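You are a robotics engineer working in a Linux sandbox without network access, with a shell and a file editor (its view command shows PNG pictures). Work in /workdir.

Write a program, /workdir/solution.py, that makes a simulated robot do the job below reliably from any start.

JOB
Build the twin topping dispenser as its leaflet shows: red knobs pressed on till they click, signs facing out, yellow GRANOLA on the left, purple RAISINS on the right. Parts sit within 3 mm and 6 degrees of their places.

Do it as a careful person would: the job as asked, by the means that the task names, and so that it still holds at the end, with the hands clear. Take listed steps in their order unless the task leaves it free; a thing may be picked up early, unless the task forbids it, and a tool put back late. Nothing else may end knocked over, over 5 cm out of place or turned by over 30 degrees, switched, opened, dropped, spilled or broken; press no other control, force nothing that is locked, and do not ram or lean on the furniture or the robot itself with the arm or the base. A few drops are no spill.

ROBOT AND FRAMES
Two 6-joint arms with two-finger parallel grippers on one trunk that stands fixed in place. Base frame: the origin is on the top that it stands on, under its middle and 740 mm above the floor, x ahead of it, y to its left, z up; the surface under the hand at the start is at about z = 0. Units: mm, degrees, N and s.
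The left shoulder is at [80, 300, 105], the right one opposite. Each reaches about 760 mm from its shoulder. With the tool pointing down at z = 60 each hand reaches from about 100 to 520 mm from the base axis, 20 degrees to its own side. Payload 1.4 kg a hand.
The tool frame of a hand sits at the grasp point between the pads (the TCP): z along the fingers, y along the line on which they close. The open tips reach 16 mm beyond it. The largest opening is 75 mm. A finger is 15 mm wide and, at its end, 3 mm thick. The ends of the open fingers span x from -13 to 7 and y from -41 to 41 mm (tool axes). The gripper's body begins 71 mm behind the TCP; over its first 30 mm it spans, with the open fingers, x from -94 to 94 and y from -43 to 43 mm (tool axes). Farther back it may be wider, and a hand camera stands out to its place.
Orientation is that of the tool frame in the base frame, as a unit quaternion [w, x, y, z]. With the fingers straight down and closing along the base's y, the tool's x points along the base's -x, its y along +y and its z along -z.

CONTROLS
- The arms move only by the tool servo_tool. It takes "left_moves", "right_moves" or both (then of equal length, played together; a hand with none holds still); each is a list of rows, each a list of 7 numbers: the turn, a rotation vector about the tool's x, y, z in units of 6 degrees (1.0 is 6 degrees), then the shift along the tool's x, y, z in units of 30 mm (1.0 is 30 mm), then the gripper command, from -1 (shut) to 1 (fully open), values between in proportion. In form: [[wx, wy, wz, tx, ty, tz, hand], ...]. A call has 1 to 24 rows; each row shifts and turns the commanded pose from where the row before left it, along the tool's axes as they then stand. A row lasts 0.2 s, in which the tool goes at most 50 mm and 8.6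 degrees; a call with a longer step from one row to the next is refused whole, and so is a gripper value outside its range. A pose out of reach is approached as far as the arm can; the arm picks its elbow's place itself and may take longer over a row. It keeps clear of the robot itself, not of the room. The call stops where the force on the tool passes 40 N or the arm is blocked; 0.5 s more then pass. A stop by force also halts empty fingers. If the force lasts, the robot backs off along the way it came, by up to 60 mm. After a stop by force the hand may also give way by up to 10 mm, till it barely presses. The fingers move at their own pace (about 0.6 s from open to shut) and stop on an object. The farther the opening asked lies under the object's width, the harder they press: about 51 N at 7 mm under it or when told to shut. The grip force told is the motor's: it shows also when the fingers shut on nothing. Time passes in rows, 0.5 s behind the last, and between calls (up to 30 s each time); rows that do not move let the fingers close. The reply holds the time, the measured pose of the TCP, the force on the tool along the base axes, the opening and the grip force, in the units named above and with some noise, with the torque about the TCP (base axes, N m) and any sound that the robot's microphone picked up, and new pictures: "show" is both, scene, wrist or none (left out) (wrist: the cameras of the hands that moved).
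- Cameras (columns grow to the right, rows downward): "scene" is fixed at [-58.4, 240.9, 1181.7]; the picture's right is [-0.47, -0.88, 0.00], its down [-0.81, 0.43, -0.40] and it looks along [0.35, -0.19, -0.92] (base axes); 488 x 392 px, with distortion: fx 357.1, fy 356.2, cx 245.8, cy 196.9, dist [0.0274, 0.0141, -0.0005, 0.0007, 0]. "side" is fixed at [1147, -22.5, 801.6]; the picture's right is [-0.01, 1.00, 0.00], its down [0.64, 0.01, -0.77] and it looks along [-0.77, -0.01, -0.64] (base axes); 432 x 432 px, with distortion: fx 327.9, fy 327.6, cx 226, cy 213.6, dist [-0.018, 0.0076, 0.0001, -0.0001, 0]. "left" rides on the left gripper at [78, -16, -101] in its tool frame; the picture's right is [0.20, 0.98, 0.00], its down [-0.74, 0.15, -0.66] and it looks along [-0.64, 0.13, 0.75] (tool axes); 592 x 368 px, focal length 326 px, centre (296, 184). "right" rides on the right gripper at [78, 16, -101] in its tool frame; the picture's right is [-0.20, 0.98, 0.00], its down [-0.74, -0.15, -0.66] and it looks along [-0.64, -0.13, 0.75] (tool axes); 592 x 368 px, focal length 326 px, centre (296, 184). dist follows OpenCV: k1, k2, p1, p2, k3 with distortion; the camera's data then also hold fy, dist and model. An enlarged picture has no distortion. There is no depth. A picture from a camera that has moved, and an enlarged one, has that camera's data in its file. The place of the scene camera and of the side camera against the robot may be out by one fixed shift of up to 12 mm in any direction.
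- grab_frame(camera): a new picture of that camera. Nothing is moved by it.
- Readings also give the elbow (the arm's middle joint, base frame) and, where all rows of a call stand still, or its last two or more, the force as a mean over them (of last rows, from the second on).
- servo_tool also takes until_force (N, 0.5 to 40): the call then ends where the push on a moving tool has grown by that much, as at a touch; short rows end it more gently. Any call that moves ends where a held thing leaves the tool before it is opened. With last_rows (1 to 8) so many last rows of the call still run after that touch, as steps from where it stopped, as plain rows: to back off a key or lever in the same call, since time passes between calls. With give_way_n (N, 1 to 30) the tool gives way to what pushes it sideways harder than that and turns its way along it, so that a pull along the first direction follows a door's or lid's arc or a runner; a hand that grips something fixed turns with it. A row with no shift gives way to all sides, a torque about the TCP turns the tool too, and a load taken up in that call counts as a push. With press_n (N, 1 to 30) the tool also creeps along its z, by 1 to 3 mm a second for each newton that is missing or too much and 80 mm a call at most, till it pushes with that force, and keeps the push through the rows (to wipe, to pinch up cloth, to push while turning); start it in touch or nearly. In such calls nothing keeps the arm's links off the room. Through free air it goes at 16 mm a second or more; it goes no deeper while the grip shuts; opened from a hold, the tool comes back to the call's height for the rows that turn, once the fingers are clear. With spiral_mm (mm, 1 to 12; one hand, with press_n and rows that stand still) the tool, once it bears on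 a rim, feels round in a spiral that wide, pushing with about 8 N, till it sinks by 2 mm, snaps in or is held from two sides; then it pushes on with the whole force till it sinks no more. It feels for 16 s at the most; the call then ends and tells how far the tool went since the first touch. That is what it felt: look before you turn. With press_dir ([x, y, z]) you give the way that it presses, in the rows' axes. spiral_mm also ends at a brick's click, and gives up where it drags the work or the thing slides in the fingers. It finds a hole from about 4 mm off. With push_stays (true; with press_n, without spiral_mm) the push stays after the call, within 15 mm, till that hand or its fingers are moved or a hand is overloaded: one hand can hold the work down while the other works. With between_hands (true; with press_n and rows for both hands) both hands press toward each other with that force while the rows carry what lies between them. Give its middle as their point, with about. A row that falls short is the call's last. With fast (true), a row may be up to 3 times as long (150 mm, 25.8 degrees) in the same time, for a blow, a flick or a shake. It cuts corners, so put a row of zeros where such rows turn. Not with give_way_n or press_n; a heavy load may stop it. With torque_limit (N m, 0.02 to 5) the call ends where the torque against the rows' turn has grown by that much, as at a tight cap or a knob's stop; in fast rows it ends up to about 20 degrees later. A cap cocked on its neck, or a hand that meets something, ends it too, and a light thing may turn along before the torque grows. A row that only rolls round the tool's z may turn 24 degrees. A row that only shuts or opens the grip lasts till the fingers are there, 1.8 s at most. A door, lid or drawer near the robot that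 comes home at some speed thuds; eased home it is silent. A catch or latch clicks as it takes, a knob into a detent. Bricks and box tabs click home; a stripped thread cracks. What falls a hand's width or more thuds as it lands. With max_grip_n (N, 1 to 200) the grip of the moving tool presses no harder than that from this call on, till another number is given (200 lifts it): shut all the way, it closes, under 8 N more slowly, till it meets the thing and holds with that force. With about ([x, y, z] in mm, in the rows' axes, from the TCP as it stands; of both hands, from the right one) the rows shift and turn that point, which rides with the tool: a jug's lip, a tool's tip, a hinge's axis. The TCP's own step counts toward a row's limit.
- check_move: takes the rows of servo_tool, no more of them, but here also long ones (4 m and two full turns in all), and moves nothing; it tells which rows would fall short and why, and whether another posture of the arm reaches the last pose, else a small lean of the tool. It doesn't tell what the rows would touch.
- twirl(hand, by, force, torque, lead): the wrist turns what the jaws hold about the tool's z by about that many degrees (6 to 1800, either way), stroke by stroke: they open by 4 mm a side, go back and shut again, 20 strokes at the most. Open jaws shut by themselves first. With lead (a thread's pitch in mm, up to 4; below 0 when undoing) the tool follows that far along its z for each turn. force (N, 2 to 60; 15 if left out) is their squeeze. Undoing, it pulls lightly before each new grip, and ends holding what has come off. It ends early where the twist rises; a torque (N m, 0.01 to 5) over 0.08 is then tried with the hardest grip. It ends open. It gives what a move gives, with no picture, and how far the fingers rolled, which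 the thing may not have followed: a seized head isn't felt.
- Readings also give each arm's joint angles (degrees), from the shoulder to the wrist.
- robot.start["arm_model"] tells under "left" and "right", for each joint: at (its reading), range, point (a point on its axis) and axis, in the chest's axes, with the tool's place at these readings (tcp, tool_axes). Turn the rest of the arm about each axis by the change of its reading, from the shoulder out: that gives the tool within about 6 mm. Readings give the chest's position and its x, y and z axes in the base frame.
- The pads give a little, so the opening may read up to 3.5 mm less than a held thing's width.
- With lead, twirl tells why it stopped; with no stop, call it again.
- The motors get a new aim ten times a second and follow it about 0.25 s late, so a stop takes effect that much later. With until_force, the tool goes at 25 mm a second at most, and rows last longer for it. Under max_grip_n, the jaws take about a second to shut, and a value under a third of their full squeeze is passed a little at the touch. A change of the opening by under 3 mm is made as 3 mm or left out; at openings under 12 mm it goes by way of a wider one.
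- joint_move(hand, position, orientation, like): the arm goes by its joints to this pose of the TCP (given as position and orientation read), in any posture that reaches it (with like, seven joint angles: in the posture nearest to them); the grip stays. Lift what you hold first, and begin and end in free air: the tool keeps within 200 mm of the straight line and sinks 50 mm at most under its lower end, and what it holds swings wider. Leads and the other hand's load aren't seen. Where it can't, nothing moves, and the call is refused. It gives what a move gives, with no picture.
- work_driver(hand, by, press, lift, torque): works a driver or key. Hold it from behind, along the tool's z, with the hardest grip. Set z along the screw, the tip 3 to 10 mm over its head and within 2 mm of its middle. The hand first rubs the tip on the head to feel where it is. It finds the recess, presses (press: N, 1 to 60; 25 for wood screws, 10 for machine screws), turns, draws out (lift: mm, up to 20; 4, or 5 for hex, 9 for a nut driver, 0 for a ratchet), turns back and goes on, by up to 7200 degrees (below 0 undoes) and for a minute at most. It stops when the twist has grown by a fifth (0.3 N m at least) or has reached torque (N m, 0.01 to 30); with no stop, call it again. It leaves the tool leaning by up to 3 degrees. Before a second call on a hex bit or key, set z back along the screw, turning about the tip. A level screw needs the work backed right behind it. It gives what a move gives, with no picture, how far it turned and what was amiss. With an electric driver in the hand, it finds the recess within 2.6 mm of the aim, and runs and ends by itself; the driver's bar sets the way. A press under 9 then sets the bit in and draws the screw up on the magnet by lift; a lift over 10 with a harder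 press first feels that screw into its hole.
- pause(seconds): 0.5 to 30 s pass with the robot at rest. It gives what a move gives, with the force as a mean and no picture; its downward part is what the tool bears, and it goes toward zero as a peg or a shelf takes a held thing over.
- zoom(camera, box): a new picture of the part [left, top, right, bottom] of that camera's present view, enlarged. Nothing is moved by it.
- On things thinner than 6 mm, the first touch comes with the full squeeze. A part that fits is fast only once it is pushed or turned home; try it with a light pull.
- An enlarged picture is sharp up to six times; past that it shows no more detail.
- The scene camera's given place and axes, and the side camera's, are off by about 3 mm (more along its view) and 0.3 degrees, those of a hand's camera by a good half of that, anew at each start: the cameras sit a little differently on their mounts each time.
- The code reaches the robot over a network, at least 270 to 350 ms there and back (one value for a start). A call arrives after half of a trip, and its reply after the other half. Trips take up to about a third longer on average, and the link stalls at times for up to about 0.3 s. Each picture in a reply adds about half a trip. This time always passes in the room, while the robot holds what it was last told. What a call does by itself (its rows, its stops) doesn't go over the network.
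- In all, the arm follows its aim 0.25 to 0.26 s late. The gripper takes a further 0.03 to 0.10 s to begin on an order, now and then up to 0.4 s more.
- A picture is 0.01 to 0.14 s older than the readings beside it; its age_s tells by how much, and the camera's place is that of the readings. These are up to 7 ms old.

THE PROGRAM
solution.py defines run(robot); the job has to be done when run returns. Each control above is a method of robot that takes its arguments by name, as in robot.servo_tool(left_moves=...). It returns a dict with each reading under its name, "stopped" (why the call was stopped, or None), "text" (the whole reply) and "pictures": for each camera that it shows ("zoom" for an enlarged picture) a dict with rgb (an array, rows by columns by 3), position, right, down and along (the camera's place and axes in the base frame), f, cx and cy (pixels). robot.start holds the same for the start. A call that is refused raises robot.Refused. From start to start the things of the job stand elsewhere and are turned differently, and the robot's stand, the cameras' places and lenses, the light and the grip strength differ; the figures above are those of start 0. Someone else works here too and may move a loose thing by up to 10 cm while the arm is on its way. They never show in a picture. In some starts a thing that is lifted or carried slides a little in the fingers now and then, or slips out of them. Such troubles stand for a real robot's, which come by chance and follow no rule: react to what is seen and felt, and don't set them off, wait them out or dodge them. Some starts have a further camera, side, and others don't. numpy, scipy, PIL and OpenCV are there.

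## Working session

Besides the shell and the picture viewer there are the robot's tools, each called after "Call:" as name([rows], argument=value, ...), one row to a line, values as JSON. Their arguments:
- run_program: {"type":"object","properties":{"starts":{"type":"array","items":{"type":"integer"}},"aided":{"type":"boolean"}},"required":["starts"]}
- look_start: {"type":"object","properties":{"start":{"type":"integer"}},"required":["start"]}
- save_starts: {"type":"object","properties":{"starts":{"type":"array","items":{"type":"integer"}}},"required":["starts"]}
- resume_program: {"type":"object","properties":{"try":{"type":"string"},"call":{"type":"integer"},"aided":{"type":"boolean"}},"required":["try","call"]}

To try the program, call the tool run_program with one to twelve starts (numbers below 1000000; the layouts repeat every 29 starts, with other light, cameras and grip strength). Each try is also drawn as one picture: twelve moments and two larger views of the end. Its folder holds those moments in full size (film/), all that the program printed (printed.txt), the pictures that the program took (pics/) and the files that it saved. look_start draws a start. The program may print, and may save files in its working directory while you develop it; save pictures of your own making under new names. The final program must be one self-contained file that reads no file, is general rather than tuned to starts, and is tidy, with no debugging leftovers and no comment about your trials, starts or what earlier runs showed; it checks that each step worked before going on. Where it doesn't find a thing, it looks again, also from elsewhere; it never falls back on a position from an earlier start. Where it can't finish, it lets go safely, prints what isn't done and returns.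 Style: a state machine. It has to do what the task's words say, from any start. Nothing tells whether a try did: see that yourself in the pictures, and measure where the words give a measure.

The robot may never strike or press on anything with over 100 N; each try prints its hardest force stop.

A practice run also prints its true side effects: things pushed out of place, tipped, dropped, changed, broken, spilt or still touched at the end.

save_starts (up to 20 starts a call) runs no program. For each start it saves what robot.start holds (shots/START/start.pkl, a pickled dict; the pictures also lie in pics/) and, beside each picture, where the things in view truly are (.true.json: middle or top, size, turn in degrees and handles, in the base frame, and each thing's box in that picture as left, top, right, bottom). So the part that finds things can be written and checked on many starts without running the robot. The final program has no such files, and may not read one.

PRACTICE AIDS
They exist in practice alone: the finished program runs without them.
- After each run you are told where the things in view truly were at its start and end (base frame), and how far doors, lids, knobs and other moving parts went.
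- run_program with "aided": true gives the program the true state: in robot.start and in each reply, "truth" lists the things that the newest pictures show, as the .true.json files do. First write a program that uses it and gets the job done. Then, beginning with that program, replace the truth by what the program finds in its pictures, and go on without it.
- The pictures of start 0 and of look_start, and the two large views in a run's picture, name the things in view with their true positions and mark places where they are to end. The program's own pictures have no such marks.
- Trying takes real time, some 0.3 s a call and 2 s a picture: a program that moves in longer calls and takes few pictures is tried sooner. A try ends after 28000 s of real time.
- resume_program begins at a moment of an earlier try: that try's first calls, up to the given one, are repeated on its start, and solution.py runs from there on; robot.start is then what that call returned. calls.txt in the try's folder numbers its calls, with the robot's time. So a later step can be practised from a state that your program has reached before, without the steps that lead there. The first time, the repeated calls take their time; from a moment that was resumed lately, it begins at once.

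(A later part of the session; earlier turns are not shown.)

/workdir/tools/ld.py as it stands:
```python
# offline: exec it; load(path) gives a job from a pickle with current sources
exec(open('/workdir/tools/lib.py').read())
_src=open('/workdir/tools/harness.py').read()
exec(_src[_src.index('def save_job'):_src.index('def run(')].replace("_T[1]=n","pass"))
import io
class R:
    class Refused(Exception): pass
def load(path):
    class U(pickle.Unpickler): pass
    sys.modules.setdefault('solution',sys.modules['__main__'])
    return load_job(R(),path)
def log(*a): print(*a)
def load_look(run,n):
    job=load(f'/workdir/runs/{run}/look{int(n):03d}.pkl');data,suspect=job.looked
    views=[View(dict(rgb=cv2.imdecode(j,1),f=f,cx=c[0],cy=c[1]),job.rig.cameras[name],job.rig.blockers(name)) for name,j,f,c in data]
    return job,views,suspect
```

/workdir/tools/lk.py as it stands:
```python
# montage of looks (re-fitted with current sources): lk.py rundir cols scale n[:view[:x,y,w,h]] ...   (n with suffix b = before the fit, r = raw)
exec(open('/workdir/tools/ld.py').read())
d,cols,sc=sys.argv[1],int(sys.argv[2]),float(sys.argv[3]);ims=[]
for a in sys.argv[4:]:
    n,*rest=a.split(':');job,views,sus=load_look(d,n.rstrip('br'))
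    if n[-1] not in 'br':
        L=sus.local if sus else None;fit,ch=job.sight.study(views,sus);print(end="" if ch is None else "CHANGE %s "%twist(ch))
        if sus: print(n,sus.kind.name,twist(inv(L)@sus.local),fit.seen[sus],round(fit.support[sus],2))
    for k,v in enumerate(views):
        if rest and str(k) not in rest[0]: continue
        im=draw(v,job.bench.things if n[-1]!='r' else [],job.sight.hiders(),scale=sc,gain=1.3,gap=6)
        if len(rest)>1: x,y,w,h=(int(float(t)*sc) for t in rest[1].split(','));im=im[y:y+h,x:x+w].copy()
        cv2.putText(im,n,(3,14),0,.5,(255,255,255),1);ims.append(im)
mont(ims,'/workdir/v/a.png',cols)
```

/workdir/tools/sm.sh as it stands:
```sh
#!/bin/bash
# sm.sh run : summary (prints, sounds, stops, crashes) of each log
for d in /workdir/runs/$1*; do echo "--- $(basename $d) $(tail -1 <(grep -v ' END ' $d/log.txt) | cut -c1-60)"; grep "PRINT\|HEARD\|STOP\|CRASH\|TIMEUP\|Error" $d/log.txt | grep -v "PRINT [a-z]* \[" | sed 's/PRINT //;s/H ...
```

Call:
run_program(starts=[0,3,5,6,7,10])

```text
start 0: the program ran to its end; ended at 1577 s after 1219 calls; force stops 0; side effects: td stand is still touched; td knob0 is still touched; picture: runs/028_start0/film.png
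truly, at the start (base frame, mm): dispenser stand middle [334.0, 2.0, 54.0], turned -93.0 degrees; catch pan middle [353.0, 309.0, 11.0], turned -80.0 degrees; black chute middle [279.0, 196.0, 19.0], turned -69.0 degrees; wheel housing middle [104.0, 75.0, 20.0], turned 23.0 degrees; paddle wheel middle [492.0, 72.0, 21.0], turned -90.0 degrees; clear hopper middle [575.0, 398.0, 53.0], turned -156.0 degrees; granola sign middle [458.0, -7.0, 22.0], turned -102.0 degrees; hopper cover middle [485.0, 195.0, 16.0], turned -90.0 degrees; catch pan middle [406.0, -384.0, 11.0], turned -153.0 degrees; black chute middle [239.0, -218.0, 19.0], turned 164.0 degrees; wheel housing middle [323.0, -189.0, 20.0], turned 87.0 degrees; paddle wheel middle [480.0, -104.0, 21.0], turned -87.0 degrees; clear hopper middle [620.0, -384.0, 53.0], turned 120.0 degrees; raisins sign middle [509.0, -19.0, 22.0], turned -102.0 degrees; hopper cover middle [485.0, -215.0, 16.0], turned -90.0 degrees; red knob middle [138.0, 177.0, 15.0], turned 55.0 degrees
truly, at the end (base frame, mm): dispenser stand middle [260.0, 24.0, 54.0], turned -92.0 degrees; catch pan middle [232.0, -42.0, 21.0], turned -91.0 degrees; black chute middle [262.0, 90.0, 76.0], turned 19.0 degrees; wheel housing middle [262.0, 90.0, 115.0], turned 87.0 degrees; paddle wheel middle [251.0, 91.0, 127.0], turned -93.0 degrees; clear hopper middle [575.0, 398.0, 53.0], turned -156.0 degrees; granola sign middle [458.0, -7.0, 22.0], turned -102.0 degrees; hopper cover middle [485.0, 195.0, 16.0], turned -90.0 degrees; catch pan middle [236.0, 92.0, 21.0], turned -92.0 degrees; black chute middle [257.0, -41.0, 76.0], turned 131.0 degrees; wheel housing middle [258.0, -42.0, 115.0], turned 87.0 degrees; paddle wheel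 middle [248.0, -41.0, 127.0], turned -95.0 degrees; clear hopper middle [620.0, -384.0, 53.0], turned 120.0 degrees; raisins sign middle [509.0, -19.0, 22.0], turned -102.0 degrees; hopper cover middle [485.0, -215.0, 16.0], turned -90.0 degrees; red knob middle [198.0, -38.0, 128.0], turned 89.0 degrees
TIMEUP
placed 9 cpu 98 calls 1219

start 3: the program ran to its end; ended at 2077 s after 1542 calls; force stops 0; side effects: td hopper0 is still touched; picture: runs/028_start3/film.png
truly, at the start (base frame, mm): dispenser stand middle [233.0, 67.0, 54.0], turned -177.0 degrees; catch pan middle [385.0, 440.0, 11.0], turned 174.0 degrees; black chute middle [185.0, 254.0, 19.0], turned 143.0 degrees; wheel housing middle [377.0, 317.0, 20.0], turned -92.0 degrees; paddle wheel middle [466.0, 188.0, 21.0], turned -81.0 degrees; clear hopper middle [555.0, 510.0, 53.0], turned -149.0 degrees; granola sign middle [437.0, 72.0, 22.0], turned -67.0 degrees; hopper cover middle [485.0, 295.0, 16.0], turned -90.0 degrees; catch pan middle [326.0, -196.0, 11.0], turned -105.0 degrees; black chute middle [277.0, -83.0, 19.0], turned 52.0 degrees; wheel housing middle [178.0, -160.0, 20.0], turned -173.0 degrees; paddle wheel middle [482.0, -14.0, 21.0], turned -85.0 degrees; clear hopper middle [455.0, -343.0, 53.0], turned -122.0 degrees; raisins sign middle [484.0, 93.0, 22.0], turned -67.0 degrees; hopper cover middle [485.0, -115.0, 16.0], turned -90.0 degrees; red knob middle [203.0, 373.0, 15.0], turned 22.0 degrees
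truly, at the end (base frame, mm): dispenser stand middle [233.0, 67.0, 54.0], turned -177.0 degrees; catch pan middle [165.0, 90.0, 21.0], turned -176.0 degrees; black chute middle [298.0, 69.0, 76.0], turned 173.0 degrees; wheel housing middle [167.0, 64.0, 115.0], turned -177.0 degrees; paddle wheel middle [167.0, 73.0, 127.0], turned -177.0 degrees; clear hopper middle [298.0, 73.0, 190.0], turned -178.0 degrees; granola sign middle [437.0, 72.0, 22.0], turned -67.0 degrees; hopper cover middle [485.0, 295.0, 16.0], turned -90.0 degrees; catch pan middle [298.0, 98.0, 21.0], turned -176.0 degrees; black chute middle [167.0, 62.0, 76.0], turned 101.0 degrees; wheel housing middle [299.0, 71.0, 115.0], turned -178.0 degrees; paddle wheel middle [299.0, 79.0, 127.0], turned -177.0 degrees; clear hopper middle [455.0, -343.0, 53.0], turned -122.0 degrees; raisins sign middle [484.0, 93.0, 22.0], turned -67.0 degrees; hopper cover middle [485.0, -115.0, 16.0], turned -90.0 degrees; red knob middle [297.0, 122.0, 127.0], turned 3.0 degrees
TIMEUP
placed 10 cpu 167 calls 1542

start 5: the program ran to its end; ended at 1512 s after 975 calls; force stops 0; side effects: td hopper0 is still touched; picture: runs/028_start5/film.png
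truly, at the start (base frame, mm): dispenser stand middle [302.0, -46.0, 54.0], turned -89.0 degrees; catch pan middle [231.0, 361.0, 11.0], turned -84.0 degrees; black chute middle [34.0, 157.0, 19.0], turned -93.0 degrees; wheel housing middle [243.0, 142.0, 20.0], turned 11.0 degrees; paddle wheel middle [458.0, 101.0, 21.0], turned -106.0 degrees; clear hopper middle [559.0, 331.0, 53.0], turned 17.0 degrees; granola sign middle [447.0, 7.0, 22.0], turned -105.0 degrees; hopper cover middle [390.0, 213.0, 16.0], turned -23.0 degrees; catch pan middle [189.0, -403.0, 11.0], turned 99.0 degrees; black chute middle [481.0, -242.0, 19.0], turned 91.0 degrees; wheel housing middle [218.0, -238.0, 20.0], turned -110.0 degrees; paddle wheel middle [480.0, -172.0, 21.0], turned -89.0 degrees; clear hopper middle [435.0, -366.0, 53.0], turned 78.0 degrees; raisins sign middle [497.0, -7.0, 22.0], turned -105.0 degrees; hopper cover middle [620.0, -419.0, 16.0], turned 64.0 degrees; red knob middle [93.0, -5.0, 15.0], turned -3.0 degrees
truly, at the end (base frame, mm): dispenser stand middle [302.0, -46.0, 54.0], turned -89.0 degrees; catch pan middle [277.0, -114.0, 21.0], turned -89.0 degrees; black chute middle [302.0, 19.0, 76.0], turned -104.0 degrees; wheel housing middle [300.0, 19.0, 115.0], turned 91.0 degrees; paddle wheel middle [291.0, 20.0, 127.0], turned -89.0 degrees; clear hopper middle [181.0, 637.0, 412.0], turned 60.0 degrees; granola sign middle [447.0, 7.0, 22.0], turned -105.0 degrees; hopper cover middle [390.0, 213.0, 16.0], turned -23.0 degrees; catch pan middle [274.0, 19.0, 21.0], turned -89.0 degrees; black chute middle [305.0, -113.0, 76.0], turned -174.0 degrees; wheel housing middle [303.0, -112.0, 115.0], turned -89.0 degrees; paddle wheel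 middle [292.0, -113.0, 127.0], turned -89.0 degrees; clear hopper middle [435.0, -366.0, 53.0], turned 78.0 degrees; raisins sign middle [497.0, -7.0, 22.0], turned -105.0 degrees; hopper cover middle [620.0, -419.0, 16.0], turned 64.0 degrees; red knob middle [249.0, -114.0, 127.0], turned -90.0 degrees
placed 10 cpu 123 calls 975

start 6: the program ran to its end; ended at 1353 s after 708 calls; force stops 1, the hardest at 50 N; side effects: none; picture: runs/028_start6/film.png
truly, at the start (base frame, mm): dispenser stand middle [327.0, -163.0, 54.0], turned -80.0 degrees; catch pan middle [363.0, 225.0, 11.0], turned 91.0 degrees; black chute middle [265.0, 91.0, 19.0], turned 5.0 degrees; wheel housing middle [170.0, 207.0, 20.0], turned 67.0 degrees; paddle wheel middle [379.0, 71.0, 21.0], turned -127.0 degrees; clear hopper middle [525.0, 263.0, 53.0], turned 82.0 degrees; granola sign middle [467.0, -124.0, 22.0], turned -91.0 degrees; hopper cover middle [492.0, 92.0, 16.0], turned -88.0 degrees; catch pan middle [289.0, -399.0, 11.0], turned 22.0 degrees; black chute middle [179.0, -140.0, 19.0], turned -93.0 degrees; wheel housing middle [106.0, -436.0, 20.0], turned 34.0 degrees; paddle wheel middle [493.0, -215.0, 21.0], turned -94.0 degrees; clear hopper middle [522.0, -556.0, 53.0], turned -101.0 degrees; raisins sign middle [519.0, -124.0, 22.0], turned -91.0 degrees; hopper cover middle [481.0, -420.0, 16.0], turned -157.0 degrees; red knob middle [142.0, -54.0, 15.0], turned -71.0 degrees
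truly, at the end (base frame, mm): dispenser stand middle [327.0, -163.0, 54.0], turned -80.0 degrees; catch pan middle [289.0, -102.0, 21.0], turned -80.0 degrees; black chute middle [339.0, -229.0, 76.0], turned -29.0 degrees; wheel housing middle [339.0, -229.0, 115.0], turned 100.0 degrees; paddle wheel middle [379.0, 71.0, 21.0], turned -127.0 degrees; clear hopper middle [525.0, 263.0, 53.0], turned 82.0 degrees; granola sign middle [467.0, -124.0, 22.0], turned -91.0 degrees; hopper cover middle [492.0, 92.0, 16.0], turned -88.0 degrees; catch pan middle [312.0, -234.0, 21.0], turned -81.0 degrees; black chute middle [315.0, -100.0, 76.0], turned -99.0 degrees; wheel housing middle [106.0, -436.0, 20.0], turned 34.0 degrees; paddle wheel middle [493.0, -215.0, 21.0], turned -94.0 degrees; clear hopper middle [522.0, -556.0, 53.0], turned -101.0 degrees; raisins sign middle [519.0, -124.0, 22.0], turned -91.0 degrees; hopper cover middle [481.0, -420.0, 16.0], turned -157.0 degrees; red knob middle [142.0, -54.0, 15.0], turned -71.0 degrees
placed 5 cpu 150 calls 708

start 7: the program ran to its end; ended at 742 s after 603 calls; force stops 0; side effects: none; picture: runs/028_start7/film.png
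truly, at the start (base frame, mm): dispenser stand middle [267.0, -58.0, 54.0], turned -83.0 degrees; catch pan middle [256.0, 312.0, 11.0], turned -17.0 degrees; black chute middle [144.0, 128.0, 19.0], turned 179.0 degrees; wheel housing middle [33.0, 122.0, 20.0], turned 98.0 degrees; paddle wheel middle [450.0, 14.0, 21.0], turned -109.0 degrees; clear hopper middle [517.0, 269.0, 53.0], turned -74.0 degrees; granola sign middle [403.0, -77.0, 22.0], turned -95.0 degrees; hopper cover middle [334.0, 157.0, 16.0], turned -90.0 degrees; catch pan middle [358.0, -515.0, 11.0], turned -90.0 degrees; black chute middle [2.0, -167.0, 19.0], turned 93.0 degrees; wheel housing middle [203.0, -276.0, 20.0], turned 152.0 degrees; paddle wheel middle [447.0, -166.0, 21.0], turned -91.0 degrees; clear hopper middle [550.0, -401.0, 53.0], turned -112.0 degrees; raisins sign middle [455.0, -82.0, 22.0], turned -95.0 degrees; hopper cover middle [448.0, -260.0, 16.0], turned -90.0 degrees; red knob middle [66.0, -74.0, 15.0], turned 25.0 degrees
truly, at the end (base frame, mm): dispenser stand middle [267.0, -58.0, 54.0], turned -83.0 degrees; catch pan middle [233.0, 5.0, 21.0], turned -83.0 degrees; black chute middle [275.0, -125.0, 76.0], turned 109.0 degrees; wheel housing middle [33.0, 122.0, 20.0], turned 98.0 degrees; paddle wheel middle [450.0, 14.0, 21.0], turned -109.0 degrees; clear hopper middle [517.0, 269.0, 53.0], turned -74.0 degrees; granola sign middle [403.0, -77.0, 22.0], turned -95.0 degrees; hopper cover middle [334.0, 157.0, 16.0], turned -90.0 degrees; catch pan middle [248.0, -126.0, 21.0], turned -83.0 degrees; black chute middle [2.0, -167.0, 19.0], turned 93.0 degrees; wheel housing middle [203.0, -276.0, 20.0], turned 152.0 degrees; paddle wheel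 middle [447.0, -166.0, 21.0], turned -91.0 degrees; clear hopper middle [550.0, -401.0, 53.0], turned -112.0 degrees; raisins sign middle [455.0, -82.0, 22.0], turned -95.0 degrees; hopper cover middle [448.0, -260.0, 16.0], turned -90.0 degrees; red knob middle [66.0, -74.0, 15.0], turned 25.0 degrees
placed 3 cpu 127 calls 603

start 10: the program ran to its end; ended at 1667 s after 960 calls; force stops 0; side effects: none; picture: runs/028_start10/film.png
truly, at the start (base frame, mm): dispenser stand middle [226.0, -101.0, 54.0], turned -104.0 degrees; catch pan middle [310.0, 204.0, 11.0], turned -82.0 degrees; black chute middle [135.0, 141.0, 19.0], turned -38.0 degrees; wheel housing middle [289.0, 313.0, 20.0], turned 173.0 degrees; paddle wheel middle [451.0, -10.0, 21.0], turned -93.0 degrees; clear hopper middle [522.0, 259.0, 53.0], turned 153.0 degrees; granola sign middle [414.0, -119.0, 22.0], turned -72.0 degrees; hopper cover middle [460.0, 92.0, 16.0], turned 107.0 degrees; catch pan middle [467.0, -521.0, 11.0], turned -52.0 degrees; black chute middle [298.0, -331.0, 19.0], turned 95.0 degrees; wheel housing middle [228.0, -498.0, 20.0], turned 140.0 degrees; paddle wheel middle [412.0, -207.0, 21.0], turned -100.0 degrees; clear hopper middle [626.0, -468.0, 53.0], turned -55.0 degrees; raisins sign middle [463.0, -103.0, 22.0], turned -72.0 degrees; hopper cover middle [409.0, -328.0, 16.0], turned -21.0 degrees; red knob middle [241.0, 82.0, 15.0], turned -86.0 degrees
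truly, at the end (base frame, mm): dispenser stand middle [226.0, -101.0, 54.0], turned -104.0 degrees; catch pan middle [217.0, -31.0, 21.0], turned -104.0 degrees; black chute middle [242.0, -39.0, 76.0], turned -36.0 degrees; wheel housing middle [241.0, -38.0, 115.0], turned 76.0 degrees; paddle wheel middle [199.0, -164.0, 127.0], turned -104.0 degrees; clear hopper middle [522.0, 259.0, 53.0], turned 153.0 degrees; granola sign middle [414.0, -119.0, 22.0], turned -72.0 degrees; hopper cover middle [460.0, 92.0, 16.0], turned 107.0 degrees; catch pan middle [186.0, -160.0, 25.0], turned -105.0 degrees; black chute middle [209.0, -165.0, 76.0], turned -173.0 degrees; wheel housing middle [210.0, -166.0, 115.0], turned -104.0 degrees; paddle wheel middle [231.0, -36.0, 127.0], turned -105.0 degrees; clear hopper middle [372.0, -514.0, 53.0], turned -161.0 degrees; raisins sign middle [463.0, -103.0, 22.0], turned -72.0 degrees; hopper cover middle [409.0, -328.0, 16.0], turned -21.0 degrees; red knob middle [190.0, -25.0, 127.0], turned -104.0 degrees
placed 10 cpu 160 calls 960
```

```bash
cd /workdir; tools/sm.sh 028 34
```

```text
--- 028_start0 1576.7 c1219 TIMEUP
 119 STOP stopped in row 5 (left hand): the held thing left the tool; the commanded pose is now the measured o| 119 grasp: the move stopped: stopped in row 5 (left hand): the held thing left the tool; the commanded pose i| 131 carry: the pan isn't where it was| 185 carry: the left arm is held back| 227 set_down: the left arm is held back| 254 set_down: the left arm is held back| 310 approach: the leaflet isn't where it was| 403 pan 1: [ 0.3 -0.2 0.3 1.4 0.3 0.5]| 508 pan 0: [ 0.7 0.7 -1.3 0.3 -3.3 1.9]| 589 pan 0: [ 0.1 -1.2 -0.8 -0.5 -0.3 0.1]| 661 chute 1: [-0.1 -0.1 0. -0. 0.3 -0.1]| 710 chute 0: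 [-0.1 0. -0. 0.1 -0.2 -0.2]| 748 housing 0: [ 0. 0.3 0.2 0.2 -0.2 -0.2]| 794 housing 1: [-0. -0. -0. -0.7 -0.9 -0.1]| 845 wheel 0: [ 0.1 -0. -0.2 -0.6 0.6 -0.2]| 893 wheel 1: [-0.1 -0. 0.2 0.6 -0.9 -0.4]| 974 snap|1099 press: the knob hasn't snapped|1158 press: the knob hasn't snapped|1208 press: the knob hasn't snapped|1262 press: the knob hasn't snapped|1314 press: the knob hasn't snapped|1364 press: the knob hasn't snapped|1418 press: the knob hasn't snapped|1474 press: the knob hasn't snapped|1530 press: the knob hasn't snapped|1576 TIMEUP|
--- 028_start10 1666.8 c960    mv r n14 lag [-1.0  0.8 -0.2 -0.0 -2.6 -5.5] 
 195 pan 0: [ 0.7 0.3 0.6 -0.2 0.2 1.1]| 335 pan 1: [ 0. -0.1 -0.2 0.8 2.2 0.2]| 399 chute 0: [-0. 0.1 0. 0.3 0.2 -0.1]| 439 chute 1: [ 0.1 0.1 -0. -0.3 -1.3 -0.1]| 485 housing 1: [ 0. 0. 0.2 -0.7 0.3 -0.3]| 546 housing 0: [-0.2 -0.1 0.1 -0.3 -0.3 -0.2]| 593 wheel 0: [-0.1 -0. -0.6 -0.5 1. -0.2]| 639 wheel 1: [-0.2 0. -0.6 1.1 -1. -0.5]| 735 snap| 886 snap| 957 carry: the hopper isn't where it was| 989 carry: the hopper isn't where it was|1016 carry: the hopper isn't where it was|1048 survey: the move stopped: out of reach|1105 carry: the hopper isn't where it was|1143 carry: the hopper isn't where it was|1181 carry: the hopper isn't where it was|1270 carry: the hopper isn't where it was|1308 carry: the hopper isn't where it was|1346 carry: the hopper isn't where it was|1387 survey: the move stopped: out of reach|1438 carry: the hopper isn't where it was|1477 carry: the hopper isn't where it was|1520 carry: the hopper isn't where it was|1554 survey: the move stopped: out of reach|1610 carry: the hopper isn't where it was|1648 carry: the hopper isn't where it was|1648 not done: hopper, hopper and the steps that follow|
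--- 028_start3 2076.7 c1542 TIMEUP
 154 pan 0: [ 0.4 -0.4 -0.5 -0.2 -0.6 1.1]| 229 grasp: the fingers met something| 266 grasp: the fingers met something| 355 pan 1: [ -0. -1.7 -1.7 2.4 -10. -6.6]| 385 grasp: the fingers met something| 402 choose: no hand can bring the pan to its place| 402 choose: no hand can bring the pan to its place| 402 choose: no hand can bring the pan to its place| 402 choose: no hand can bring the pan to its place| 565 pan 1: [ -0.5 -0.3 -0. 0.8 -17. -0.1]| 585 pan 1: [ 0.6 -1.5 0.7 0.5 0.2 -0.6]| 631 chute 1: [-0.2 -0.2 -0. 0.7 0.2 -0.2]| 675 chute 0: [-0.1 -0.1 -0. 0.4 0.4 -0.4]| 727 housing 1: [ 0. -0.1 -0. 0.6 0.1 -0.3]| 781 housing 0: [ 0.1 -0.1 -0.2 -0.2 -0.3 -0.3]| 826 wheel 1: [ 0.4 -0. -0.2 -0.6 0.5 -0.1]| 872 wheel 0: [ 0.4 -0. -0.3 -0.4 0.8 -0.1]| 958 snap|1111 snap|1347 withdraw: the hopper doesn't go in|1540 withdraw: the hopper doesn't go in|1716 withdraw: the hopper doesn't go in|1772 approach: the leaflet isn't where it was|2003 withdraw: the hopper doesn't go in|2076 TIMEUP|
--- 028_start5 1512.2 c975    mv r n17 lag [-0.1  0.1  0.1 -1.4 -0.4  1.3] 
 181 pan 0: [-0.1 -0.1 -0.5 0.1 -0.1 0.5]| 240 approach: the pan isn't where it was| 348 pan 1: [ 0.1 0.5 0.1 0.3 -0.6 1.4]| 364 approach: the leaflet isn't where it was| 446 chute 1: [-0.1 -0.1 -0. 0.6 0.7 -0.3]| 476 grasp: the move stopped: out of reach| 594 chute 0: [-0. 0.1 0. 0. 0.8 -0.1]| 654 housing 1: [-0. -0.1 -0.1 -0.3 0.3 -0.3]| 707 housing 0: [ 0. 0. 0.1 0.4 0.1 -0.3]| 753 wheel 0: [ 0. -0. -0.2 -0.4 0.7 -0.2]| 800 wheel 1: [ 0.1 -0. 0.1 -0.6 0.7 -0.2]| 878 snap| 975 snap|1025 line_up: the hopper isn't where it was|1072 line_up: the hopper isn't where it was|1116 line_up: the hopper isn't where it was|1160 survey: the move stopped: out of reach|1222 line_up: the hopper isn't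 where it was|1266 line_up: the hopper isn't where it was|1310 line_up: the hopper isn't where it was|1358 survey: the move stopped: out of reach|1412 carry: the left arm is held back|1420 survey: the left arm is held back|1453 carry: the left arm is held back|1484 lay_aside: the left arm is held back|1487 recover: the left arm is held back|1490 recover: the left arm is held back|1493 recover: the left arm is held back|1496 recover: the left arm is held back|1499 recover: the left arm is held back|1499 not done: hopper, hopper and the steps that follow|1500 give_up: the left arm is held back|
--- 028_start6 1352.5 c708    mv r n17 lag [-0.3  0.3 -0.1 -3.3 -0.1  1.0] 
 173 pan 1: [ 0.1 0.6 0. 1.2 -17.4 -0.5]| 201 pan 1: [ 0. 0.3 -0.7 0.6 -1. -0.2]| 223 carry: the housing isn't where it was| 317 line_up: the chute isn't where it was| 403 pan 0: [ 0.2 -0.2 0.4 -0.4 0.5 0.3]| 464 chute 1: [-0.2 0.2 -0. 0.5 0.1 -0.1]| 526 chute 0: [-0.1 -0. -0. 1.1 0. 0.1]| 590 housing 1: [-0.1 -0. 0. 0.6 0.2 0.3]| 610 approach: the left arm is held back| 663 approach: the left arm is held back| 709 approach: the left arm is held back| 755 approach: the left arm is held back| 800 approach: the left arm is held back| 839 approach: the left arm is held back| 880 approach: the left arm is held back| 922 approach: the left arm is held back| 964 approach: the left arm is held back|1008 approach: the left arm is held back|1051 approach: the left arm is held back|1111 approach: the left arm is held back|1167 approach: the left arm is held back|1206 approach: the left arm is held back|1248 approach: the left arm is held back|1292 approach: the left arm is held back|1337 STOP stopped in row 7 (left hand): the force on the tool passed its limit at 50 N (the readings are from |1337 approach: the move stopped: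 stopped in row 7 (left hand): the force on the tool passed its limit at 50 N |1337 not done: housing and the steps that follow|
--- 028_start7  742.2 c603    mv r n17 lag [-0.3  0.7  0.2 -2.0  0.5  2.4] 
 252 withdraw: the pan doesn't go in| 317 pan 0: [ 0.2 -0.3 1. -1.3 -6.6 1.1]| 354 pan 0: [ 0.4 -0. 0.3 -0.9 -0.4 0.9]| 435 pan 1: [ 0.3 0.1 1.3 -1.8 0. 0.8]| 494 chute 1: [-0. 0.1 -0. 1.1 -0.1 -0.4]| 519 grasp: the move stopped: out of reach| 521 recover: the move stopped: out of reach| 523 recover: the move stopped: out of reach| 525 recover: the move stopped: out of reach| 527 recover: the move stopped: out of reach| 544 choose: the robot's own body is in the way| 544 choose: the robot's own body is in the way| 544 choose: the robot's own body is in the way| 544 choose: the robot's own body is in the way| 544 choose: the robot's own body is in the way| 544 choose: the robot's own body is in the way| 544 choose: the robot's own body is in the way| 544 choose: the robot's own body is in the way| 544 choose: the robot's own body is in the way| 544 choose: the robot's own body is in the way| 544 choose: the robot's own body is in the way| 544 choose: the robot's own body is in the way| 544 not done: chute and the steps that follow|
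```

```bash
cd /workdir; L(){ grep -v "END" runs/$1/log.txt | awk -v a=$2 -v b=$3 '$1>=a && $1<=b' | grep -v "${4:-  mv }" | cut -c1-${5:-150} | sed 's/  */ /g'; }; declare -f L > tools/fn.sh; L 028_start10 925 960; echo; L 028_start5 990 1026; echo; L 028_start3 1130 1215 xxx
```

```text
 934.4 c570 == carry hopper right st 1 relay cost 7.3 w 2 [ 0.0 0.0 20.0] [0.0 0.0 0.0] cpu 83
 934.4 c571 look104 ri 0.1s d [-0.2 -0.0 0.0 -0.3 1.1 0.9] *871/0.27 
 957.8 c578 look105 ri 0.2s d [ 0.0 0.1 -0.0 -0.2 0.1 -0.1] *872/0.26 hop 218/0.12
 957.8 c578 PRINT carry: the hopper isn't where it was
 957.8 c578 == recover hopper right st 1 relay cost 6.3 w 2 [ 0.0 0.0 20.0] [0.0 0.0 0.0] cpu 85
 957.8 c578 == survey cpu 85

 999.8 c673 look108 le 0.1s d [-0.0 -0.0 0.2 -0.1 0.1 0.0] *147/0.45 
1003.5 c676 CHANGE [-0.0 -0.0 -0.6 -0.2 1.6 -0.0]
1003.5 c676 look109 le 0.1s d [ 0.0 -0.0 0.1 -0.0 -0.0 0.0] *542/0.33 
1003.5 c678 look110 le+si+sc 0.4s d [-0.0 -0.0 -0.2 -0.8 0.1 0.0] *2364/0.39 
1003.5 c678 == grasp hopper left st 1 cost 1.6 w 2 [ 0.0 0.0 38.0] [0.0 0.0 0.0] cpu 81
1012.9 c683 == carry hopper left st 1 cost 1.6 w 2 [ 0.0 0.0 38.0] [0.0 0.0 0.0] cpu 81
1012.9 c684 look111 le 0.1s d [-0.0 0.0 -0.1 1.8 -0.2 -0.7] *772/0.41 
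1021.8 c689 look112 le 0.1s d [-0.1 0.1 0.0 0.0 -0.1 -0.1] *773/0.41 hop 145/0.23 lea 29/0.22
1024.9 c690 == line_up hopper left st 1 cost 0.8 w 2 [ 0.0 0.0 38.0] [0.0 0.0 0.0] cpu 82
1025.9 c694 look113 le+ri+sc 0.5s d [ 0.1 -0.0 0.1 0.1 0.1 0.0] *3242/0.41 sta 252/0.42 whe 185/0.35 whe 33/0.07 hop 326/0.12
1025.9 c694 PRINT line_up: the hopper isn't where it was
1025.9 c694 == recover hopper left st 1 cost 0.8 w 2 [ 0.0 0.0 38.0] [0.0 0.0 0.0] cpu 82
1025.9 c694 == survey cpu 82

1137.8 c715 mv l n21 lag [-0.0 0.4 -0.0 -1.1 0.5 -4.0] F [-0.2 0.1 0.6] gap 20.2
1138.9 c716 mv l n1 lag [ 0.0 -0.1 -0.0 -0.2 -0.8 1.3] F [4.1 1.7 2.0] gap 20.2
1138.9 c717 look132 le 0.1s d [ 0.0 0.0 0.0 -0.1 -0.2 -0.0] *261/0.37 
1141.6 c718 mv l n6 lag [ 0.1 0.5 -0.1 -0.9 -0.3 -3.3] F [-0.2 -0.6 -0.3] gap 20.2
1142.7 c719 mv l n1 lag [-0.1 0.0 0.0 -0.1 0.4 0.2] F [-1.1 0.2 0.5] gap 20.2
1142.7 c720 look133 le 0.2s d [-0.0 0.0 0.0 -0.0 0.1 0.0] *625/0.34 
1142.7 c720 == grasp hopper left st 0 cost 2.2 w 2 [ 0.0 0.0 38.0] [0.0 0.0 0.0] cpu 89
1144.8 c721 mv l n3 lag [ 0.1 -0.5 0.1 1.1 0.3 2.0] F [-4.5 -1.4 -1.6] gap 20.2
1146.4 c722 mv l n4 lag [ 0.0 -0.2 -0.1 0.9 0.4 0.8] F [ 0.1 -0.4 0.3] gap 20.2
1147.5 c723 mv l n1 lag [-0.0 -0.1 -0.1 -1.1 -0.6 -0.5] F [-3.6 -1.0 -1.4] gap 20.2
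1148.5 c724 mv l n1 lag [ 0.0 -0.4 0.1 0.2 0.5 2.5] F [1.4 1.2 0.0] gap 20.2
1149.5 c725 mv l n1 lag [ 0.0 -0.3 -0.1 0.1 -0.3 3.7] F [-0.9 -0.2 -0.2] gap 2.4
1151.2 c726 mv l n4 lag [ 0.7 -2.0 -0.0 4.6 1.6 9.9] F [-1.2 -0.6 -2.8] gap 2.4
1151.2 c726 == carry hopper left st 0 cost 2.2 w 2 [ 0.0 0.0 38.0] [0.0 0.0 0.0] cpu 89
1151.2 c727 look134 le 0.1s d [-0.1 0.2 0.0 -1.2 -0.0 -0.0] *941/0.37 
1156.1 c729 mv r n15 lag [-0.3 0.1 0.2 -2.2 -0.9 -1.2] F [-4.1 0.3 -5.0] gap 0.0
1165.8 c731 mv l n38 lag [-1.2 -1.3 0.3 3.7 -0.1 8.8] F [ 1.2 -3.3 2.1] gap 2.4
1166.9 c732 mv l n1 lag [-0.2 -0.5 0.1 0.5 0.6 3.0] F [ 0.4 0.3 -4.0] gap 2.4
1166.9 c733 look135 le 0.1s d [ 0.0 -0.2 0.1 0.3 -0.0 -0.1] *938/0.40 
1169.8 c734 mv l n7 lag [-0.2 -0.5 0.2 1.2 -1.0 3.0] F [-1.2 4.7 -5.7] gap 2.4
1169.8 c734 == line_up hopper left st 0 cost 1.2 w 2 [ 0.0 0.0 38.0] [0.0 0.0 0.0] cpu 89
1170.8 c735 mv l n1 lag [ 0.4 -0.6 -0.1 1.3 1.2 0.9] F [-0.9 4.0 -4.8] gap 2.4
1170.8 c738 look136 le+ri+si 0.4s d [ 0.2 0.5 0.0 -0.8 0.2 0.2] *3127/0.38 sta 62/0.58
1170.8 c738 miss [ 0.0 0.0 38.0] 0.83 [ 0.5 -0.3 -0.5 1.4 1.3 1.3]
1170.8 c738 == line_up hopper left st 0 cost 1.2 w 2 [ 0.0 0.0 38.0] [0.0 0.0 0.0] cpu 90
1174.7 c739 mv l n5 lag [ 0.7 -0.2 -0.0 -0.3 1.2 1.3] F [ 1.1 -2.3 1.2] gap 2.4
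1175.7 c740 mv l n1 lag [ 0.3 -0.3 0.1 1.5 -0.0 -0.9] F [ 0.0 0.6 -2.3] gap 2.4
1176.9 c741 mv l n1 lag [-0.0 0.1 0.2 0.8 1.2 -0.3] F [ 0.6 0.0 -1.4] gap 2.4
1176.9 c744 look137 le+ri+si 0.5s d [ 0.1 0.2 -0.0 -0.3 0.1 0.1] *3052/0.39 sta 113/0.61 whe 173/0.31
1176.9 c744 miss [ 0.0 0.0 15.5] 0.87 [ 0.1 0.2 -0.3 0.6 1.6 0.4]
1180.0 c745 mv l n1 lag [-0.1 -0.2 -0.1 1.8 -0.5 2.4] F [-1.5 2.7 -4.3] gap 2.4
1181.2 c746 mv l n1 lag [ 0.0 -0.4 0.2 -1.4 0.6 -0.6] F [ 0.3 -4.2 1.5] gap 2.4
1182.2 c747 mv l n1 lag [ 0.3 0.2 -0.1 -0.0 1.2 -0.7] F [ 2.8 -4.6 2.8] gap 2.4
1182.2 c750 look138 le+ri+si 0.4s d [ 0.1 0.0 -0.0 -0.1 0.1 0.1] *3051/0.38 sta 115/0.63 whe 175/0.30
1182.2 c750 miss [ 0.0 0.0 15.5] 0.77 [0.3 0.1 0.0 0.0 1.5 0.0]
1185.1 c751 mv l n1 lag [-0.1 0.1 -0.1 -0.8 -1.2 0.8] F [-0.7 2.2 -2.6] gap 2.4
1186.2 c752 mv l n1 lag [ 0.1 0.2 0.1 1.3 0.4 -1.6] F [-0.1 1.1 -3.1] gap 2.4
1187.2 c753 mv l n1 lag [ 0.3 0.1 -0.0 -0.7 1.4 0.7] F [ 1.0 -1.4 0.1] gap 2.4
1187.2 c756 look139 le+ri+si 0.4s d [ 0.0 -0.1 0.0 0.4 0.0 0.0] *3068/0.38 sta 117/0.64 whe 170/0.35
1187.2 c756 miss [ 0.0 0.0 15.5] 1.53 [ 0.2 -0.1 -0.3 0.4 3.0 -0.3]
1190.3 c757 mv l n1 lag [-0.3 -0.0 -0.2 0.2 -0.7 0.6] F [ 0.3 -1.8 -0.2] gap 2.4
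1190.3 c760 look140 le+ri+si 0.5s d [-0.0 -0.0 -0.0 0.1 -0.0 -0.0] *3066/0.38 sta 115/0.65 whe 181/0.35
1190.3 c760 miss [ 0.0 0.0 15.5] 0.37 [-0.3 -0.1 -0.0 0.5 -0.7 -0.4]
1190.3 c760 == insert hopper left st 0 cost 1.2 w 2 [ 0.0 0.0 38.0] [0.0 0.0 0.0] cpu 92
1193.9 c761 mv l n4 lag [-0.0 0.1 -0.3 -0.6 0.5 0.6] F [-0.6 -1.5 0.8] gap 2.4
1195.5 c762 mv l n3 lag [ 0.6 0.4 0.1 -0.4 -0.7 -4.8] F [ 0.6 -4.4 3.3] gap 2.4
1196.6 c763 mv l n1 lag [ 0.5 0.5 0.1 0.8 0.2 -3.9] F [-0.6 1.0 2.1] gap 2.4
1196.6 c766 look141 le+ri+si 0.5s d [-0.2 -0.1 0.1 0.4 -0.4 0.1] *2947/0.40 sta 129/0.64
1196.6 c766 == withdraw hopper left st 0 cost 1.2 w 2 [ 0.0 0.0 38.0] [0.0 0.0 0.0] cpu 92
1200.2 c767 mv l n4 lag [-0.5 -0.2 -0.1 -0.5 1.0 2.3] F [-1.1 2.2 -3.2] gap 2.4
1200.2 c767 == line_up hopper left st 0 cost 1.2 w 2 [ 0.0 0.0 38.0] [0.0 0.0 0.0] cpu 92
1201.2 c768 mv l n1 lag [-0.3 0.0 -0.3 -1.3 1.0 3.2] F [ 0.4 -1.2 0.1] gap 2.4
1202.2 c769 mv l n1 lag [-0.5 -0.1 -0.3 -0.7 -0.9 1.4] F [-0.3 -2.8 -0.2] gap 2.4
1203.3 c770 mv l n1 lag [0.2 0.2 0.2 0.9 0.5 0.4] F [ 0.1 -3.2 1.9] gap 2.4
1203.3 c773 look142 le+ri+si 0.5s d [ 0.2 -0.1 -0.0 0.0 0.3 -0.3] *3056/0.38 sta 116/0.66 whe 176/0.36
1203.3 c773 miss [ 0.0 0.0 15.5] 0.65 [ 0.3 -0.1 -0.2 0.4 1.2 -1.1]
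1206.3 c774 mv l n1 lag [ 0.2 0.2 0.1 1.2 0.3 -0.2] F [-0.7 2.4 -4.2] gap 2.4
1206.3 c777 look143 le+ri+si 0.5s d [ 0.0 0.1 -0.0 -0.1 0.0 0.1] *3050/0.39 sta 112/0.65
1206.3 c777 miss [ 0.0 0.0 15.5] 0.55 [ 0.2 0.1 -0.2 1.0 0.8 0.7]
1206.3 c777 == insert hopper left st 0 cost 1.2 w 2 [ 0.0 0.0 38.0] [0.0 0.0 0.0] cpu 93
1209.9 c778 mv l n4 lag [0.0 0.1 0.1 0.4 0.0 0.6] F [-0.1 -2.7 0.9] gap 2.4
1211.4 c779 mv l n3 lag [ 0.5 0.4 0.3 0.8 -0.4 -4.4] F [ 0.0 -1.5 1.8] gap 2.4
1212.4 c780 mv l n1 lag [ 0.6 0.4 0.2 0.4 -0.3 -4.2] F [ 0.2 -1.1 4.2] gap 2.4
1212.4 c783 look144 le+ri+si 0.4s d [-0.3 -0.0 0.0 0.2 -0.5 0.3] *2979/0.40 sta 127/0.69 whe 208/0.34
1212.4 c783 == withdraw hopper left st 0 cost 1.2 w 2 [ 0.0 0.0 38.0] [0.0 0.0 0.0] cpu 94
```

```bash
cd /workdir; python tools/lk.py 028_start3 2 1.3 141r:12 141:12
```

```text
141 hopper [-0.23 -0.11  0.08  0.34 -0.4   0.13] 2948 0.39
```

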